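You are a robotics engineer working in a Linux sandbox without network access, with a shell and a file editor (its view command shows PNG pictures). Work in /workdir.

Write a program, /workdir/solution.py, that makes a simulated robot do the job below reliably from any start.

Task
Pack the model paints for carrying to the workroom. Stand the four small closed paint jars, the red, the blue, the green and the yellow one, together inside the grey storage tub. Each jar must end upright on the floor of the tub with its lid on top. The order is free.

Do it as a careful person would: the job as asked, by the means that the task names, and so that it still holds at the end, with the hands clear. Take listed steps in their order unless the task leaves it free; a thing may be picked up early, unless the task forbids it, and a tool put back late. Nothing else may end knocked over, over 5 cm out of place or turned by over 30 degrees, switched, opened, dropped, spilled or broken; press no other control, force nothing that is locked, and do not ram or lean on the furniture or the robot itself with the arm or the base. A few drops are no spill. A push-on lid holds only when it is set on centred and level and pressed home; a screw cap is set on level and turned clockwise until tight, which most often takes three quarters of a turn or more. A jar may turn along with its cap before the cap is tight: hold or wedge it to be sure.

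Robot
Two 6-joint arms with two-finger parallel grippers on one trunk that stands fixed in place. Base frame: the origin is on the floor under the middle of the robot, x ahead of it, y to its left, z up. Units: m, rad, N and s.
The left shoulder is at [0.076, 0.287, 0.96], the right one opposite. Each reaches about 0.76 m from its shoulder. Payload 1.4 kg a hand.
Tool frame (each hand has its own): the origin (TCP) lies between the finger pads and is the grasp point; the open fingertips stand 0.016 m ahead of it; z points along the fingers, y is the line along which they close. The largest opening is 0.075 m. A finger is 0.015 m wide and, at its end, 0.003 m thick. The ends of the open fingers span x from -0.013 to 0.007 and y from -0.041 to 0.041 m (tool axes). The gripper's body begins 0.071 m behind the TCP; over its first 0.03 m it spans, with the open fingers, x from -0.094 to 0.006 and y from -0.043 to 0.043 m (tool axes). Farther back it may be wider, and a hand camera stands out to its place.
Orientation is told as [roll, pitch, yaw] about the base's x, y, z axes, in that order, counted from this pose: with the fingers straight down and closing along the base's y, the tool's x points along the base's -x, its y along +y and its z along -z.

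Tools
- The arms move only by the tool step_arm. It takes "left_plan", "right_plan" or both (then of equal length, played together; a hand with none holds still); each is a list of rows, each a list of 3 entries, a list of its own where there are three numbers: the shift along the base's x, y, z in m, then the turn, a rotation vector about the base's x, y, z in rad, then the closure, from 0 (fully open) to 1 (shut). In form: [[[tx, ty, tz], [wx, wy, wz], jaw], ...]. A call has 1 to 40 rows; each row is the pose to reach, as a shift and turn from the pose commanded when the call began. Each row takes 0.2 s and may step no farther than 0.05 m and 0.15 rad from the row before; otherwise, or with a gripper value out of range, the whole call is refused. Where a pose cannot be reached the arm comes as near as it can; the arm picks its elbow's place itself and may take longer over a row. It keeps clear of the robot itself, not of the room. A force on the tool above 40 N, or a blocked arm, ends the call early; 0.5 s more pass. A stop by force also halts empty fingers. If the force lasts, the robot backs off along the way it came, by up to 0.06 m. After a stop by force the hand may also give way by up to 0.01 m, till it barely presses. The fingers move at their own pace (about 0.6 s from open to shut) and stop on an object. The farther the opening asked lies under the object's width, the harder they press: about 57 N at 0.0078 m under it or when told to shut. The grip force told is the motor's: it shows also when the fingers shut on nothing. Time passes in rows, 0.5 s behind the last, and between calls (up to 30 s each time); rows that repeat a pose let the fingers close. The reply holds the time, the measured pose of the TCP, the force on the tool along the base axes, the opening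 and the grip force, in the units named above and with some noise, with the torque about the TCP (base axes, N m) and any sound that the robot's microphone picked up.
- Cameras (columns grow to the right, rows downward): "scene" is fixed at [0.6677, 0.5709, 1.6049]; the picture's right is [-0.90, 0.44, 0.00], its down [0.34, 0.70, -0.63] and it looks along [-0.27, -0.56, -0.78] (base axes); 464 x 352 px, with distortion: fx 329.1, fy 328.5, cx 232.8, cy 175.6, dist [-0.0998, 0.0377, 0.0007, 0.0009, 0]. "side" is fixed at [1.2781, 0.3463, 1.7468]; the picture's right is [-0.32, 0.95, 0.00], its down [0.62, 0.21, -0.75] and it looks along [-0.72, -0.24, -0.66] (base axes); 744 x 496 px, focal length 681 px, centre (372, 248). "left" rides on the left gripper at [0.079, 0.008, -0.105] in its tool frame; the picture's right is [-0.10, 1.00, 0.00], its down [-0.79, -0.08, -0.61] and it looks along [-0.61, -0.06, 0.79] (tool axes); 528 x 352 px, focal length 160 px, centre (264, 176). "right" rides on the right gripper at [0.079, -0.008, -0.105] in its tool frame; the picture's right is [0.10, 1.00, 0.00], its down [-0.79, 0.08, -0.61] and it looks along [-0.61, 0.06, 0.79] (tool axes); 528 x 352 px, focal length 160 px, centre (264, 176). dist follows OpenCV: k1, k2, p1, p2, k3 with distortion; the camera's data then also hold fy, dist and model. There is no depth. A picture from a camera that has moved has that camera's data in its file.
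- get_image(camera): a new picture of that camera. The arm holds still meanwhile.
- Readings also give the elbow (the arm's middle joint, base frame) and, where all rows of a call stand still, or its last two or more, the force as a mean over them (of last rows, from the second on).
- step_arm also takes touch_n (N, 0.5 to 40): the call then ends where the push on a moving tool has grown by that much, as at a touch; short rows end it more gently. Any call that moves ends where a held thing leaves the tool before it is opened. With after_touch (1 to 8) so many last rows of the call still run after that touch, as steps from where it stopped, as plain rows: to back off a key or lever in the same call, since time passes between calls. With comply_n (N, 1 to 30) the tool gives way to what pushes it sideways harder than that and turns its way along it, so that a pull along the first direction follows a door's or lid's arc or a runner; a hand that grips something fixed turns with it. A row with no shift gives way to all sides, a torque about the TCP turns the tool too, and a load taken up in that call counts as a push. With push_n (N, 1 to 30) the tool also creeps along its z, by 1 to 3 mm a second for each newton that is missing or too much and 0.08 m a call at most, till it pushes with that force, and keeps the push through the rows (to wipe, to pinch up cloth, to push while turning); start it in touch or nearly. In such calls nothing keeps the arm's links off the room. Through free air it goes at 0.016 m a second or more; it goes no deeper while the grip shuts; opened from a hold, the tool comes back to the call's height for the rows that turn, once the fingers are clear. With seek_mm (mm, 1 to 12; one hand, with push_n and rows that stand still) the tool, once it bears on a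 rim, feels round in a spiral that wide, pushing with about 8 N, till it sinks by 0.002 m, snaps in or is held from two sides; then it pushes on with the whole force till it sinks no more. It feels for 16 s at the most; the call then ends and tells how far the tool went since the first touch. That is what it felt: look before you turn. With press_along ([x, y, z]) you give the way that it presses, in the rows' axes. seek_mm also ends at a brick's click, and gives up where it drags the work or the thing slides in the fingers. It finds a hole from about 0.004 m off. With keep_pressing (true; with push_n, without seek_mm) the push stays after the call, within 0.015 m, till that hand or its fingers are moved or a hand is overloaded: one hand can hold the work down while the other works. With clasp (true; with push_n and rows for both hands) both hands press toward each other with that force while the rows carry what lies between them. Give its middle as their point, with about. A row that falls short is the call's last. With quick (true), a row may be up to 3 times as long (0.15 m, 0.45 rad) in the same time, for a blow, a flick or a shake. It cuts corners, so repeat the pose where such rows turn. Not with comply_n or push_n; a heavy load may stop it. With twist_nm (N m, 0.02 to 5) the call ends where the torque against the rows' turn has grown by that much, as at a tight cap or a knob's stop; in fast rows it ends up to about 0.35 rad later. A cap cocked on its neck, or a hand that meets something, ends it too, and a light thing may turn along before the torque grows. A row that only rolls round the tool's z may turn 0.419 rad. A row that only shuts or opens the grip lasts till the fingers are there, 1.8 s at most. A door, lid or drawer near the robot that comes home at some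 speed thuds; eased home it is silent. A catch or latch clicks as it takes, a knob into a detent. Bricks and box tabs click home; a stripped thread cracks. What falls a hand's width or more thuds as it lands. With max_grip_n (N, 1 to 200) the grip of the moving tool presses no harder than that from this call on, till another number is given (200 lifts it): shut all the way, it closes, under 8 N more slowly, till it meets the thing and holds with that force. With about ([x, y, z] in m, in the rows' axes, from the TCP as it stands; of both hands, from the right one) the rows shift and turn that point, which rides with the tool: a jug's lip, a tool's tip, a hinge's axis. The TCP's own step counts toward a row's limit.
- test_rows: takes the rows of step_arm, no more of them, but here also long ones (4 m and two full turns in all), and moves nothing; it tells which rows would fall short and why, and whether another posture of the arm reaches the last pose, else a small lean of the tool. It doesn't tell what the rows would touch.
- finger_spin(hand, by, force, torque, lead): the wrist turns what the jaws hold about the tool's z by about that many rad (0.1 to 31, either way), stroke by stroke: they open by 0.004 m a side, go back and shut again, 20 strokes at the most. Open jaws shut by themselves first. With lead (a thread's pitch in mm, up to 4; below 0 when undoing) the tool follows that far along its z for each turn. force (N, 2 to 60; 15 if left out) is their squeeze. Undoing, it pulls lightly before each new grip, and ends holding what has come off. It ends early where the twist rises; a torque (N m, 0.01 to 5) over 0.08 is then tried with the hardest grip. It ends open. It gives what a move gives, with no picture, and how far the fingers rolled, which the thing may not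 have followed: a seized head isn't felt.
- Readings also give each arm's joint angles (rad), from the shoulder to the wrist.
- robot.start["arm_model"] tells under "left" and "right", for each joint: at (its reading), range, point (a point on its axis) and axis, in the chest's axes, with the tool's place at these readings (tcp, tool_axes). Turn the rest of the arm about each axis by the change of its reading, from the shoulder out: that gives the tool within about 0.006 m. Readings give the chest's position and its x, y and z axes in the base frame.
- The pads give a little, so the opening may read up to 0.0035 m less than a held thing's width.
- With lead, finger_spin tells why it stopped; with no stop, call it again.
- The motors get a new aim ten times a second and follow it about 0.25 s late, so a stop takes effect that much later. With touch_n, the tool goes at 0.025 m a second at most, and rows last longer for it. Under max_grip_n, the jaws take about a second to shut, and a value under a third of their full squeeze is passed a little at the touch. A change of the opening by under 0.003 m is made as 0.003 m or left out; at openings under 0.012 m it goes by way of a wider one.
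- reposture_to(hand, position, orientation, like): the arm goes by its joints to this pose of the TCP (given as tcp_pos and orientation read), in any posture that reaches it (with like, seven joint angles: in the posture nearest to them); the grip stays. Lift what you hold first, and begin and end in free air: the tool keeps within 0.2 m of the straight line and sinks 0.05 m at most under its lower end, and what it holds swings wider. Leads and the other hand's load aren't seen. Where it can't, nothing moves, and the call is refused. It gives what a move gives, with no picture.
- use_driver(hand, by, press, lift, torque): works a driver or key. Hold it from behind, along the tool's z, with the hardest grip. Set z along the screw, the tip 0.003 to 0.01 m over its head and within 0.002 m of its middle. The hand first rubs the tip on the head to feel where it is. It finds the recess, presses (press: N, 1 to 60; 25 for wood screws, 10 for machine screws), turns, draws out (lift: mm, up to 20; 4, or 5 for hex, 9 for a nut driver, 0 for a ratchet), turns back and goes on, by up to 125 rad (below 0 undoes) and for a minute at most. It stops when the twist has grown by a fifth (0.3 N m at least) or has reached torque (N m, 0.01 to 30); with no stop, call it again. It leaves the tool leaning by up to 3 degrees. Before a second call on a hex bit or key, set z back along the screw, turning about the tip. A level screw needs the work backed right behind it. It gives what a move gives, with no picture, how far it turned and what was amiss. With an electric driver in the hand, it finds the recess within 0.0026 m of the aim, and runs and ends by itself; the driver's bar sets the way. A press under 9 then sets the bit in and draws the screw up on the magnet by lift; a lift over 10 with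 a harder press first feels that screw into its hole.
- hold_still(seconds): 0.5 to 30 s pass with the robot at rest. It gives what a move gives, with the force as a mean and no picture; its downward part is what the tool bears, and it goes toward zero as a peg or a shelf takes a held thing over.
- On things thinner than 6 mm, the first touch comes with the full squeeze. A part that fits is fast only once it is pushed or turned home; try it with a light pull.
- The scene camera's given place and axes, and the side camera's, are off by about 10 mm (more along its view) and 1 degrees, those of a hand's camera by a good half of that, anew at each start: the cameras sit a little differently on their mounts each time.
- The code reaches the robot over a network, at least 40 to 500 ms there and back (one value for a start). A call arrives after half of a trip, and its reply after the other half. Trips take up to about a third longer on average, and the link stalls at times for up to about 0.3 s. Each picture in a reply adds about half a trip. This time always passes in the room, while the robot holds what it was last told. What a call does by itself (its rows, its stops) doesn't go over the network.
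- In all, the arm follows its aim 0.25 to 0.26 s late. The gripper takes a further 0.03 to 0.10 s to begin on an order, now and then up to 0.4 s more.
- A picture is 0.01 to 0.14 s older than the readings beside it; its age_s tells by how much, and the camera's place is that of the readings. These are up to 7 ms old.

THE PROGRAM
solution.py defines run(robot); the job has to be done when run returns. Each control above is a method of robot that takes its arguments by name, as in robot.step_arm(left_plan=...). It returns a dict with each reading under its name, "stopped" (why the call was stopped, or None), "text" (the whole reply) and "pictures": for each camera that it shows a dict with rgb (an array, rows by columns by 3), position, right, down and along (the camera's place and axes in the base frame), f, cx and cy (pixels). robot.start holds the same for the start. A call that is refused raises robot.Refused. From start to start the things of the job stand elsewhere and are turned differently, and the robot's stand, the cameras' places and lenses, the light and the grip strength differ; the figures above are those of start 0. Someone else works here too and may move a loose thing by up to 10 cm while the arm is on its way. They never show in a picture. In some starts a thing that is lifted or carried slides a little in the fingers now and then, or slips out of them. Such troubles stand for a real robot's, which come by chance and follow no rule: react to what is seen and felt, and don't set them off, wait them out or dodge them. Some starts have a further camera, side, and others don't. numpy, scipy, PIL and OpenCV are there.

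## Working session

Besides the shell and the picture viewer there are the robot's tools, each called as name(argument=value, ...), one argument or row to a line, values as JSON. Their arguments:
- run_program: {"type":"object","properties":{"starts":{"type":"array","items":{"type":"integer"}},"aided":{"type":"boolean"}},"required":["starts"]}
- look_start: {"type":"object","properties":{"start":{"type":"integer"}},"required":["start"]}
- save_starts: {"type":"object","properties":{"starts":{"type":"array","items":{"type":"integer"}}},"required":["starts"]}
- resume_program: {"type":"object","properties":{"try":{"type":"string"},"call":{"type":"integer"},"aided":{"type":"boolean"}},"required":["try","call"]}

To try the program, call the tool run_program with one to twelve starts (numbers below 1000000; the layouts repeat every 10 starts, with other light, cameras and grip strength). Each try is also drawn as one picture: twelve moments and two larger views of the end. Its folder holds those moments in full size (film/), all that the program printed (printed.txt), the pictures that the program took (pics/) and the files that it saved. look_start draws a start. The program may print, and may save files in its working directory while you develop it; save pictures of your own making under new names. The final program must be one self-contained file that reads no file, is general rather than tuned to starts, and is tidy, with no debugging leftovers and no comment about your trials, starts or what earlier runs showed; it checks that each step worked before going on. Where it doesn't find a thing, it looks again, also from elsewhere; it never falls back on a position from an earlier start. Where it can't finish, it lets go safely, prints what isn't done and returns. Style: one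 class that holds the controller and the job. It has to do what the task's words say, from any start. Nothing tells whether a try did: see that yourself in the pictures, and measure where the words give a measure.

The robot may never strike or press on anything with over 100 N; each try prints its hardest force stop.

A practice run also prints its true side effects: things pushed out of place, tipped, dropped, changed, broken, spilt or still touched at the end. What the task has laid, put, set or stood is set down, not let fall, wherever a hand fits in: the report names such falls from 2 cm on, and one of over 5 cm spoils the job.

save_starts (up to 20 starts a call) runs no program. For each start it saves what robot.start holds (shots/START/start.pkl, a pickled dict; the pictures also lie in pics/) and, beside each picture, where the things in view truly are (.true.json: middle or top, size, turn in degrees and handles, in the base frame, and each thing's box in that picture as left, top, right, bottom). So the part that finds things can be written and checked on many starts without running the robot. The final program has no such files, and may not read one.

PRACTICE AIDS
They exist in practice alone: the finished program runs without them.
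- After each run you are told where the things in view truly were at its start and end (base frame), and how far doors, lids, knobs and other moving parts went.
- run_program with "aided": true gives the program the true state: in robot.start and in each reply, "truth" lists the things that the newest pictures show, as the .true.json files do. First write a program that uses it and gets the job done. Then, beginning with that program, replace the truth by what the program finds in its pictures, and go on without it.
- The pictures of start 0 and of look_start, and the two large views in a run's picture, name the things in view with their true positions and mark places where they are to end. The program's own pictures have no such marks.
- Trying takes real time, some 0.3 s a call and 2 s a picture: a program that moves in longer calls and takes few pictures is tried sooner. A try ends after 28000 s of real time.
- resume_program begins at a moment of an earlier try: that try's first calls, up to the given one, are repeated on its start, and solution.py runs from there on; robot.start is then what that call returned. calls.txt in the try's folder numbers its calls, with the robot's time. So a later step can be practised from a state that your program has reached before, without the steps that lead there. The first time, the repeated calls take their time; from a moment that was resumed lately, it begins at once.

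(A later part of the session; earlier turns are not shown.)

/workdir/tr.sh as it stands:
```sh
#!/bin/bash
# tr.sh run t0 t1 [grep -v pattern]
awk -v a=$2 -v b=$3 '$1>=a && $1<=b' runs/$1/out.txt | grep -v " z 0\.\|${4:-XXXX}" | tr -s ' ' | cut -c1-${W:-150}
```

run_program(
  starts=[104,114,108,118,109,113,106,102],
)

```text
start 104: the program ran to its end; ended at 268 s after 191 calls; force stops 0; side effects: none; picture: runs/015_start104/film.png
truly, at the start (base frame, m): paint pot middle [0.436, -0.206, 0.78], turned -173.0 degrees; tub top [0.58, 0.0, 0.76], turned 90.0 degrees; paint pot middle [0.586, -0.182, 0.78], turned -179.0 degrees; paint pot middle [0.592, 0.363, 0.78], turned 118.0 degrees; paint pot middle [0.5, 0.183, 0.78], turned 170.0 degrees; storage tub middle [0.58, 0.0, 0.811], turned 90.0 degrees
truly, at the end (base frame, m): paint pot middle [0.585, 0.066, 0.784], turned -157.0 degrees; tub top [0.58, 0.0, 0.76], turned 90.0 degrees; paint pot middle [0.635, 0.002, 0.784], turned 139.0 degrees; paint pot middle [0.596, -0.09, 0.784], turned 7.0 degrees; paint pot middle [0.55, -0.046, 0.784], turned -178.0 degrees
truly, parts that move: calculator zero key slides from 0 (shut) to 2 (open) mm: -0 at the start, -0 to -0 on the way, -0 at the end; calculator point key slides from 0 (shut) to 2 (open) mm: -0 at the start, -0 to -0 on the way, -0 at the end; calculator one key slides from 0 (shut) to 2 (open) mm: -0 at the start, -0 to -0 on the way, -0 at the end; calculator equals key slides from 0 (shut) to 2 (open) mm: -0 at the start, -0 to -0 on the way, -0 at the end; calculator two key slides from 0 (shut) to 2 (open) mm: -0 at the start, -0 to -0 on the way, -0 at the end; calculator four key slides from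 0 (shut) to 2 (open) mm: -0 at the start, -0 to -0 on the way, -0 at the end; calculator three key slides from 0 (shut) to 2 (open) mm: -0 at the start, -0 to -0 on the way, -0 at the end; calculator plus key slides from 0 (shut) to 2 (open) mm: -0 at the start, -0 to -0 on the way, -0 at the end
Done: all four jars stand upright in the tub.
t=267 244MB track@34 pick@34 locate@37 move@163 pick@163

start 114: the program ran to its end; ended at 253 s after 165 calls; force stops 0; side effects: none; picture: runs/015_start114/film.png
truly, at the start (base frame, m): paint pot middle [0.436, -0.206, 0.78], turned -173.0 degrees; tub top [0.58, 0.0, 0.76], turned 90.0 degrees; paint pot middle [0.586, -0.182, 0.78], turned -179.0 degrees; paint pot middle [0.592, 0.363, 0.78], turned 118.0 degrees; paint pot middle [0.5, 0.183, 0.78], turned 170.0 degrees; storage tub middle [0.58, 0.0, 0.811], turned 90.0 degrees
truly, at the end (base frame, m): paint pot middle [0.571, 0.081, 0.784], turned -89.0 degrees; tub top [0.58, 0.0, 0.76], turned 90.0 degrees; paint pot middle [0.551, -0.018, 0.784], turned -167.0 degrees; paint pot middle [0.624, -0.011, 0.784], turned 67.0 degrees; paint pot middle [0.57, -0.098, 0.784], turned -168.0 degrees
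truly, parts that move: calculator plus key slides from 0 (shut) to 2 (open) mm: -0 at the start, -0 to -0 on the way, -0 at the end; desk lamp arm turns from -15 (shut) to 35 (open) degrees: 0.1 at the start, 0.1 to 0.1 on the way, 0.1 at the end; calculator clear key slides from 0 (shut) to 2 (open) mm: -0 at the start, -0 to -0 on the way, -0 at the end; calculator nine key slides from 0 (shut) to 2 (open) mm: -0 at the start, -0 to -0 on the way, -0 at the end; calculator eight key slides from 0 (shut) to 2 (open) mm: -0 at the start, -0 to -0 on the way, -0 at the end; calculator seven key slides from 0 (shut) to 2 (open) mm: -0 at the start, -0 to -0 on the way, -0 at the end; calculator times key slides from 0 (shut) to 2 (open) mm: -0 at the start, -0 to -0 on the way, -0 at the end; calculator six key slides from 0 (shut) to 2 (open) mm: -0 at the start, -0 to -0 on the way, -0 at the end
Done: all four jars stand upright in the tub.
t=251 240MB track@84 pick@84

start 108: the program ran to its end; ended at 281 s after 150 calls; force stops 0; side effects: none; picture: runs/015_start108/film.png
truly, at the start (base frame, m): paint pot middle [0.414, -0.396, 0.78], turned 18.0 degrees; tub top [0.478, -0.034, 0.76], turned -14.0 degrees; paint pot middle [0.546, -0.359, 0.78], turned 66.0 degrees; paint pot middle [0.435, 0.219, 0.78], turned 172.0 degrees; paint pot middle [0.466, 0.163, 0.78], turned -93.0 degrees; storage tub middle [0.478, -0.034, 0.811], turned -14.0 degrees
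truly, at the end (base frame, m): paint pot middle [0.396, -0.079, 0.784], turned 49.0 degrees; tub top [0.478, -0.034, 0.76], turned -14.0 degrees; paint pot middle [0.494, -0.052, 0.784], turned 76.0 degrees; paint pot middle [0.446, 0.044, 0.784], turned -35.0 degrees; paint pot middle [0.38, -0.015, 0.784], turned -129.0 degrees; storage tub middle [0.478, -0.034, 0.811], turned -14.0 degrees
truly, parts that move: desk lamp switch turns from 0 (shut) to 40 (open) degrees: -0 at the start, -0 to -0 on the way, -0 at the end; calculator plus key slides from 0 (shut) to 2 (open) mm: -0 at the start, -0 to -0 on the way, -0 at the end; calculator equals key slides from 0 (shut) to 2 (open) mm: -0 at the start, -0 to -0 on the way, -0 at the end; calculator point key slides from 0 (shut) to 2 (open) mm: -0 at the start, -0 to -0 on the way, -0 at the end; calculator minus key slides from 0 (shut) to 2 (open) mm: -0 at the start, -0 to -0 on the way, -0 at the end; calculator zero key slides from 0 (shut) to 2 (open) mm: -0 at the start, -0 to -0 on the way, -0 at the end; calculator three key slides from 0 (shut) to 2 (open) mm: -0 at the start, -0 to -0 on the way, -0 at the end; calculator one key slides from 0 (shut) to 2 (open) mm: -0 at the start, -0 to -0 on the way, -0 at the end
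Done: all four jars stand upright in the tub.
t=277 238MB track@98 pick@98

start 118: the program ran to its end; ended at 209 s after 141 calls; force stops 0; side effects: none; picture: runs/015_start118/film.png
truly, at the start (base frame, m): paint pot middle [0.414, -0.396, 0.78], turned 18.0 degrees; tub top [0.478, -0.034, 0.76], turned -14.0 degrees; paint pot middle [0.546, -0.359, 0.78], turned 66.0 degrees; paint pot middle [0.435, 0.219, 0.78], turned 172.0 degrees; paint pot middle [0.466, 0.163, 0.78], turned -93.0 degrees; storage tub middle [0.478, -0.034, 0.811], turned -14.0 degrees
truly, at the end (base frame, m): paint pot middle [0.417, -0.084, 0.784], turned 111.0 degrees; tub top [0.478, -0.034, 0.76], turned -14.0 degrees; paint pot middle [0.495, -0.054, 0.784], turned 100.0 degrees; paint pot middle [0.38, 0.004, 0.784], turned 61.0 degrees; paint pot middle [0.462, 0.034, 0.784], turned 136.0 degrees; storage tub middle [0.478, -0.034, 0.811], turned -14.0 degrees
truly, parts that move: desk lamp switch turns from 0 (shut) to 40 (open) degrees: -0 at the start, -0 to -0 on the way, -0 at the end; calculator plus key slides from 0 (shut) to 2 (open) mm: -0 at the start, -0 to -0 on the way, -0 at the end; calculator equals key slides from 0 (shut) to 2 (open) mm: -0 at the start, -0 to -0 on the way, -0 at the end; calculator point key slides from 0 (shut) to 2 (open) mm: -0 at the start, -0 to -0 on the way, -0 at the end; calculator minus key slides from 0 (shut) to 2 (open) mm: -0 at the start, -0 to -0 on the way, -0 at the end; calculator zero key slides from 0 (shut) to 2 (open) mm: -0 at the start, -0 to -0 on the way, -0 at the end; calculator three key slides from 0 (shut) to 2 (open) mm: -0 at the start, -0 to -0 on the way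, -0 at the end; desk lamp arm turns from -15 (shut) to 35 (open) degrees: 0.1 at the start, 0.1 to 0.1 on the way, 0.1 at the end
Done: all four jars stand upright in the tub.
t=208 241MB track@32 pick@32

start 109: the program ran to its end; ended at 604 s after 410 calls; force stops 0; side effects: none; picture: runs/015_start109/film.png
truly, at the start (base frame, m): paint pot middle [0.511, -0.373, 0.78], turned -3.0 degrees; tub top [0.508, -0.034, 0.76], turned 93.0 degrees; paint pot middle [0.543, -0.261, 0.78], turned -152.0 degrees; paint pot middle [0.572, 0.242, 0.78], turned 66.0 degrees; paint pot middle [0.418, 0.175, 0.78], turned -31.0 degrees; storage tub middle [0.508, -0.034, 0.811], turned 93.0 degrees
truly, at the end (base frame, m): paint pot middle [0.461, -0.005, 0.784], turned 137.0 degrees; tub top [0.508, -0.034, 0.76], turned 93.0 degrees; paint pot middle [0.56, -0.126, 0.784], turned -88.0 degrees; paint pot middle [0.533, -0.012, 0.784], turned 34.0 degrees; paint pot middle [0.492, 0.071, 0.784], turned 179.0 degrees; storage tub middle [0.508, -0.034, 0.811], turned 93.0 degrees
truly, parts that move: desk lamp switch turns from 0 (shut) to 40 (open) degrees: -0 at the start, -0 to -0 on the way, -0 at the end; desk lamp arm turns from -15 (shut) to 35 (open) degrees: 0.1 at the start, 0.1 to 0.1 on the way, 0.1 at the end; calculator zero key slides from 0 (shut) to 2 (open) mm: -0 at the start, -0 to -0 on the way, -0 at the end; calculator point key slides from 0 (shut) to 2 (open) mm: -0 at the start, -0 to -0 on the way, -0 at the end; calculator one key slides from 0 (shut) to 2 (open) mm: -0 at the start, -0 to -0 on the way, -0 at the end; calculator equals key slides from 0 (shut) to 2 (open) mm: -0 at the start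, -0 to -0 on the way, -0 at the end; calculator two key slides from 0 (shut) to 2 (open) mm: -0 at the start, -0 to -0 on the way, -0 at the end; calculator four key slides from 0 (shut) to 2 (open) mm: -0 at the start, -0 to -0 on the way, -0 at the end
Done: all four jars stand upright in the tub.
t=603 297MB !!slip@50 !!slip@235 set_down@288 move@290 deliver@290 track@396 pick@396 track@419 pick@419 !!slip@543

start 113: the program ran to its end; ended at 215 s after 148 calls; force stops 0; side effects: none; picture: runs/015_start113/film.png
truly, at the start (base frame, m): paint pot middle [0.483, -0.383, 0.78], turned -32.0 degrees; tub top [0.514, -0.084, 0.76], turned -95.0 degrees; paint pot middle [0.461, -0.283, 0.78], turned -177.0 degrees; paint pot middle [0.558, 0.17, 0.78], turned 75.0 degrees; paint pot middle [0.369, 0.315, 0.78], turned -86.0 degrees; storage tub middle [0.514, -0.084, 0.811], turned -95.0 degrees
truly, at the end (base frame, m): paint pot middle [0.479, -0.147, 0.784], turned 30.0 degrees; tub top [0.514, -0.084, 0.76], turned -95.0 degrees; paint pot middle [0.453, -0.058, 0.784], turned -118.0 degrees; paint pot middle [0.548, -0.093, 0.784], turned 24.0 degrees; paint pot middle [0.495, 0.023, 0.784], turned 179.0 degrees; storage tub middle [0.514, -0.084, 0.811], turned -95.0 degrees
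truly, parts that move: desk lamp switch turns from 0 (shut) to 40 (open) degrees: -0 at the start, -0 to -0 on the way, -0 at the end; calculator plus key slides from 0 (shut) to 2 (open) mm: -0 at the start, -0 to -0 on the way, -0 at the end; calculator equals key slides from 0 (shut) to 2 (open) mm: -0 at the start, -0 to -0 on the way, -0 at the end; desk lamp arm turns from -15 (shut) to 35 (open) degrees: 0.1 at the start, 0.1 to 0.1 on the way, 0.1 at the end; calculator minus key slides from 0 (shut) to 2 (open) mm: -0 at the start, -0 to -0 on the way, -0 at the end; calculator point key slides from 0 (shut) to 2 (open) mm: -0 at the start, -0 to -0 on the way, -0 at the end; calculator three key slides from 0 (shut) to 2 (open) mm: -0 at the start, -0 to -0 on the way, -0 at the end; calculator zero key slides from 0 (shut) to 2 (open) mm: -0 at the start, -0 to -0 on the way, -0 at the end
Done: all four jars stand upright in the tub.
t=213 236MB

start 106: the program ran to its end; ended at 252 s after 155 calls; force stops 0; side effects: none; picture: runs/015_start106/film.png
truly, at the start (base frame, m): paint pot middle [0.439, -0.262, 0.78], turned 38.0 degrees; tub top [0.421, 0.018, 0.76], turned -175.0 degrees; paint pot middle [0.508, -0.289, 0.78], turned 146.0 degrees; paint pot middle [0.551, 0.203, 0.78], turned -64.0 degrees; paint pot middle [0.449, 0.173, 0.78], turned -88.0 degrees; storage tub middle [0.421, 0.018, 0.811], turned -175.0 degrees; model lorry middle [0.67, 0.2, 0.776], turned 110.0 degrees
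truly, at the end (base frame, m): paint pot middle [0.44, 0.006, 0.784], turned 42.0 degrees; tub top [0.421, 0.018, 0.76], turned -175.0 degrees; paint pot middle [0.356, -0.034, 0.784], turned -119.0 degrees; paint pot middle [0.348, 0.073, 0.784], turned 164.0 degrees; paint pot middle [0.506, 0.072, 0.784], turned 54.0 degrees; desk lamp middle [0.655, -0.45, 1.041], turned 90.0 degrees; usb stick middle [0.64, -0.26, 0.76], turned 160.0 degrees; storage tub middle [0.421, 0.018, 0.811], turned -175.0 degrees; desk lamp arm middle [0.646, -0.134, 1.292], turned to 0.1 degrees (shut -15.0, open 35.0); desk lamp switch middle [0.692, -0.42, 0.783], turned to -0.0 degrees (shut 0.0, open 40.0); model lorry middle [0.67, 0.2, 0.776], turned 110.0 degrees
truly, parts that move: desk lamp switch turns from 0 (shut) to 40 (open) degrees: -0 at the start, -0 to -0 on the way, -0 at the end; desk lamp arm turns from -15 (shut) to 35 (open) degrees: 0.1 at the start, 0.1 to 0.1 on the way, 0.1 at the end; calculator plus key slides from 0 (shut) to 2 (open) mm: -0 at the start, -0 to -0 on the way, -0 at the end; calculator minus key slides from 0 (shut) to 2 (open) mm: -0 at the start, -0 to -0 on the way, -0 at the end; calculator equals key slides from 0 (shut) to 2 (open) mm: -0 at the start, -0 to -0 on the way, -0 at the end; calculator point key slides from 0 (shut) to 2 (open) mm: -0 at the start, -0 to -0 on the way, -0 at the end; calculator zero key slides from 0 (shut) to 2 (open) mm: -0 at the start, -0 to -0 on the way, -0 at the end; calculator three key slides from 0 (shut) to 2 (open) mm: -0 at the start, -0 to -0 on the way, -0 at the end
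Done: all four jars stand upright in the tub.
t=251 252MB !!short@35 approach@129 approach@178

start 102: the program ran to its end; ended at 223 s after 165 calls; force stops 0; side effects: none; picture: runs/015_start102/film.png
truly, at the start (base frame, m): paint pot middle [0.453, -0.402, 0.78], turned -66.0 degrees; tub top [0.549, 0.032, 0.76], turned 172.0 degrees; paint pot middle [0.623, -0.353, 0.78], turned -145.0 degrees; paint pot middle [0.521, 0.275, 0.78], turned -7.0 degrees; paint pot middle [0.558, 0.397, 0.78], turned 91.0 degrees; storage tub middle [0.549, 0.032, 0.811], turned 172.0 degrees
truly, at the end (base frame, m): paint pot middle [0.511, -0.029, 0.784], turned 101.0 degrees; tub top [0.549, 0.032, 0.76], turned 172.0 degrees; paint pot middle [0.595, 0.033, 0.784], turned -121.0 degrees; paint pot middle [0.443, 0.046, 0.784], turned -7.0 degrees; paint pot middle [0.525, 0.1, 0.784], turned -93.0 degrees; storage tub middle [0.549, 0.032, 0.811], turned 172.0 degrees
truly, parts that move: calculator zero key slides from 0 (shut) to 2 (open) mm: -0 at the start, -0 to -0 on the way, -0 at the end; calculator point key slides from 0 (shut) to 2 (open) mm: -0 at the start, -0 to -0 on the way, -0 at the end; calculator one key slides from 0 (shut) to 2 (open) mm: -0 at the start, -0 to -0 on the way, -0 at the end; calculator equals key slides from 0 (shut) to 2 (open) mm: -0 at the start, -0 to -0 on the way, -0 at the end; calculator two key slides from 0 (shut) to 2 (open) mm: -0 at the start, -0 to -0 on the way, -0 at the end; calculator plus key slides from 0 (shut) to 2 (open) mm: -0 at the start, -0 to -0 on the way, -0 at the end; calculator three key slides from 0 (shut) to 2 (open) mm: -0 at the start, -0 to -0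 on the way, -0 at the end; calculator four key slides from 0 (shut) to 2 (open) mm: -0 at the start, -0 to -0 on the way, -0 at the end
Done: all four jars stand upright in the tub.
t=222 238MB track@125 pick@125
```

```bash
cd /workdir && W=150 ./tr.sh 015_start109 272 312 "anchor\|/approach\| approach\| pick <\|/pick\|/look" | head -40; echo ....; W=150 ./tr.sh 015_start109 380 425 "anchor\|/approach\| approach\| pick <\|/pick\|/look\|move"; echo; W=150 ./tr.sh 015_start104 152 164 "anchor\|pic \|fit_jar"
```

```text
 274.6 move right [ 0.547 -0.299 0.929] [1.484 0.611 0. ] => True n2 miss [-0.5 1.6 -1.3] F[8.1, -1.2, 1.2] gap 0.0343
 274.6 pic 47 right
 274.6 fit_jar => [ 0.546 -0.299 0.927] ax[-0.07 -1. 0.02] m0.86 s0.99 l-0.02
 274.6 check_load right => True [ 2. 0. -0.] [ 0.801 -0. -0.598]
 278.8 move right [ 0.531 -0.101 0.929] [ 2.232 -0.698 0. ] 0.025 => True n2 miss [-1. -1.4 -5.5] F[-4.3, -5.4, -1.1] gap 0.0339
 278.8 pic 48 right
 278.8 fit_jar => [ 0.531 -0.098 0.927] ax[ 0.13 -0.23 0.97] m0.88 s0.98 l0.06
 278.8 check_load right => True [ 3. 0. -2.] [ 0.795 0. -0.606]
 278.8 choose_spot <blue right [ 0.542 -0.299 0.771] [80. 40. 5.]->[ 0.531 -0.101 0.788] [128. -43. 0.] c12.6> => 0.005
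 278.8 set_down [ 0.531 -0.101 0.788] [ 2.232 -0.75 0. ]
 282.2 move right [ 0.531 -0.101 0.829] [ 2.232 -0.75 0. ] 0.018 0.004 => True n2 miss [-0.1 -0.5 -1.8] F[4.4, 4.2, -0.3] gap 0.0339
 283.6 move right [ 0.531 -0.101 0.787] [ 2.232 -0.75 0. ] 0.012 0.050 => True n1 miss [14. 9.8 26.3] F[3.6, 3.4, 4.6] gap 0.0339
 288.7 /set_down => False
 290.9 move right [ 0.545 -0.091 0.929] [ 2.241 -0.811 -0.072] => False n1 miss [-16.5 -11.1 -52.1] F[0.4, 1.7, -2.9] gap 0.0339
 290.9 /deliver => False
 290.9 free_hand 
 292.1 move right [ 0.529 -0.102 0.929] [ 2.242 -0.773 0.041] => True n1 miss [ 1.7 0.5 -1.5] F[0.3, 0.3, -2.8] gap 0.0339
 296.4 move right [ 0.547 -0.299 0.929] [1.484 0.611 0. ] 0.025 => True n2 miss [-2.9 1. -3.8] F[4.2, -1.4, -0.3] gap 0.0339
 296.4 set_down [ 0.547 -0.299 0.773] [1.484 0.611 0. ]
 299.0 move right [ 0.547 -0.299 0.821] [1.484 0.611 0. ] 0.018 0.004 => True n2 miss [ 0.4 -0.8 -3.7] F[2.1, -1.4, -0.2] gap 0.0339
 300.4 move right [ 0.547 -0.299 0.779] [1.484 0.611 0. ] 0.012 0.050 => True n1 miss [-0. 0.3 5.5] F[-1.3, -0.5, 0.6] gap 0.0339
 307.4 set_gap right 0.054 => True
 311.0 move right [ 0.549 -0.298 0.929] [1.484 0.611 0. ] => True n2 miss [-1.5 0.7 -0.4] F[12.5, -2.8, 2.1] gap 0.0538
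 311.0 /set_down => True
 311.0 /free_hand => None
 311.0 look_around 
....
 385.9 pic 60 right
 385.9 locate blue [right] => True [ 0.546 -0.302 0.771] [[-0.08, -1.0, -0.0], True]
 390.2 pic 61 right
 390.2 fit_jar => [ 0.545 -0.301 0.774] ax[-0.07 -1. -0.01] m0.89 s1.00 l0.67
 390.2 fit_jar => [ 0.545 -0.301 0.771] ax[-0.08 -1. 0. ] m0.89 s1.00 l0.66
 390.2 track right blue => True [-1.1 -1.7 -0.7] [ 2. -3. -4.]
 393.8 pic 62 right
 393.8 fit_jar => [ 0.545 -0.299 0.77 ] ax[-0.06 -1. -0.02] m0.86 s0.99 l0.48
 393.8 fit_jar => [ 0.545 -0.299 0.771] ax[-0.07 -1. -0.02] m0.86 s0.98 l0.47
 393.8 track right blue => True [-1.1 -1.7 -0.7] [ 2. -3. -3.]
 396.3 pic 63 right
 396.3 fit_jar => [ 0.546 -0.276 0.77 ] ax[-0.08 -0.99 0.13] m0.57 s0.99 l0.00
 396.3 fit_jar => [ 0.547 -0.275 0.771] ax[-0.12 -0.99 0.08] m0.57 s0.99 l0.00
 396.3 track right blue => False [-1.1 -1.7 -0.7] [ 2. -3. -3.]
 400.0 pic 64 right
 400.0 locate blue [right] => True [ 0.543 -0.302 0.771] [[-0.07, -1.0, -0.0], True]
 400.0 next_plan [red blue green] => <blue right [ 0.543 -0.302 0.771] [ 90. 45. -10.]->[ 0.5 -0.137 0.788] [ 95. -30. -6.] c13.4>
 406.3 pic 65 right
 406.3 locate blue [right] => True [ 0.542 -0.301 0.771] [[-0.07, -1.0, 0.0], True]
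 411.2 pic 66 right
 411.2 fit_jar => [ 0.543 -0.299 0.77 ] ax[-0.07 -1. -0.01] m0.89 s1.00 l0.63
 411.2 fit_jar => [ 0.543 -0.299 0.771] ax[-0.07 -1. 0. ] m0.89 s1.00 l0.61
 411.2 track right blue => True [-0.9 -1.3 -1. ] [ 4. -2. 0.]
 416.9 pic 67 right
 416.9 fit_jar => [ 0.544 -0.294 0.771] ax[-0.07 -1. 0.03] m0.83 s0.99 l0.19
 416.9 fit_jar => [ 0.544 -0.293 0.771] ax[-0.06 -1. 0.04] m0.83 s0.99 l0.19
 416.9 track right blue => True [-0.9 -1.3 -1. ] [ 4. -2. 1.]
 419.6 pic 68 right
 419.6 fit_jar => [ 0.515 -0.291 0.762] ax[-0.08 -1. 0.03] m0.00 s0.01 l-0.00
 419.6 fit_jar => [ 0.515 -0.295 0.771] ax[ 0.02 -1. -0.02] m0.00 s0.05 l0.00
 419.6 track right blue => False [-0.9 -1.3 -1. ] [ 4. -2. 1.]
 423.0 pic 69 right
 423.0 locate blue [right] => True [ 0.541 -0.302 0.771] [[-0.1, -1.0, -0.0], True]
 423.0 next_plan [red blue green] => <green left [0.474 0.194 0.771] [-44. 45. 5.]->[0.558 0.023 0.788] [-134. -35. 6.] c7.8>

 152.6 move right [ 0.586 -0.179 0.839] [-1.607 -0.087 0.087] 0.012 0.005 => True n1 miss [0.7 0.8 0.7] F[3.6, 0.3, 1.5] gap 0.0611
 152.6 track right blue => True [-1.1 -1.5 3.4] [ -5. 1. -11.]
 157.9 move right [ 0.586 -0.179 0.816] [-1.607 -0.087 0.087] 0.012 0.002 => True n6 miss [ 0.8 -0. 3.2] F[-5.8, -0.6, -0.6] gap 0.0611
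 157.9 track right blue => True [-1.1 -1.5 3.4] [ -5. 1. -11.]
 163.6 move right [ 0.586 -0.179 0.779] [-1.607 -0.087 0.087] 0.012 0.002 => False n6 miss [-4.1 -0.3 -7.2] F[8.5, 1.7, -0.7] gap 0.0611
 163.6 /pick => False
```

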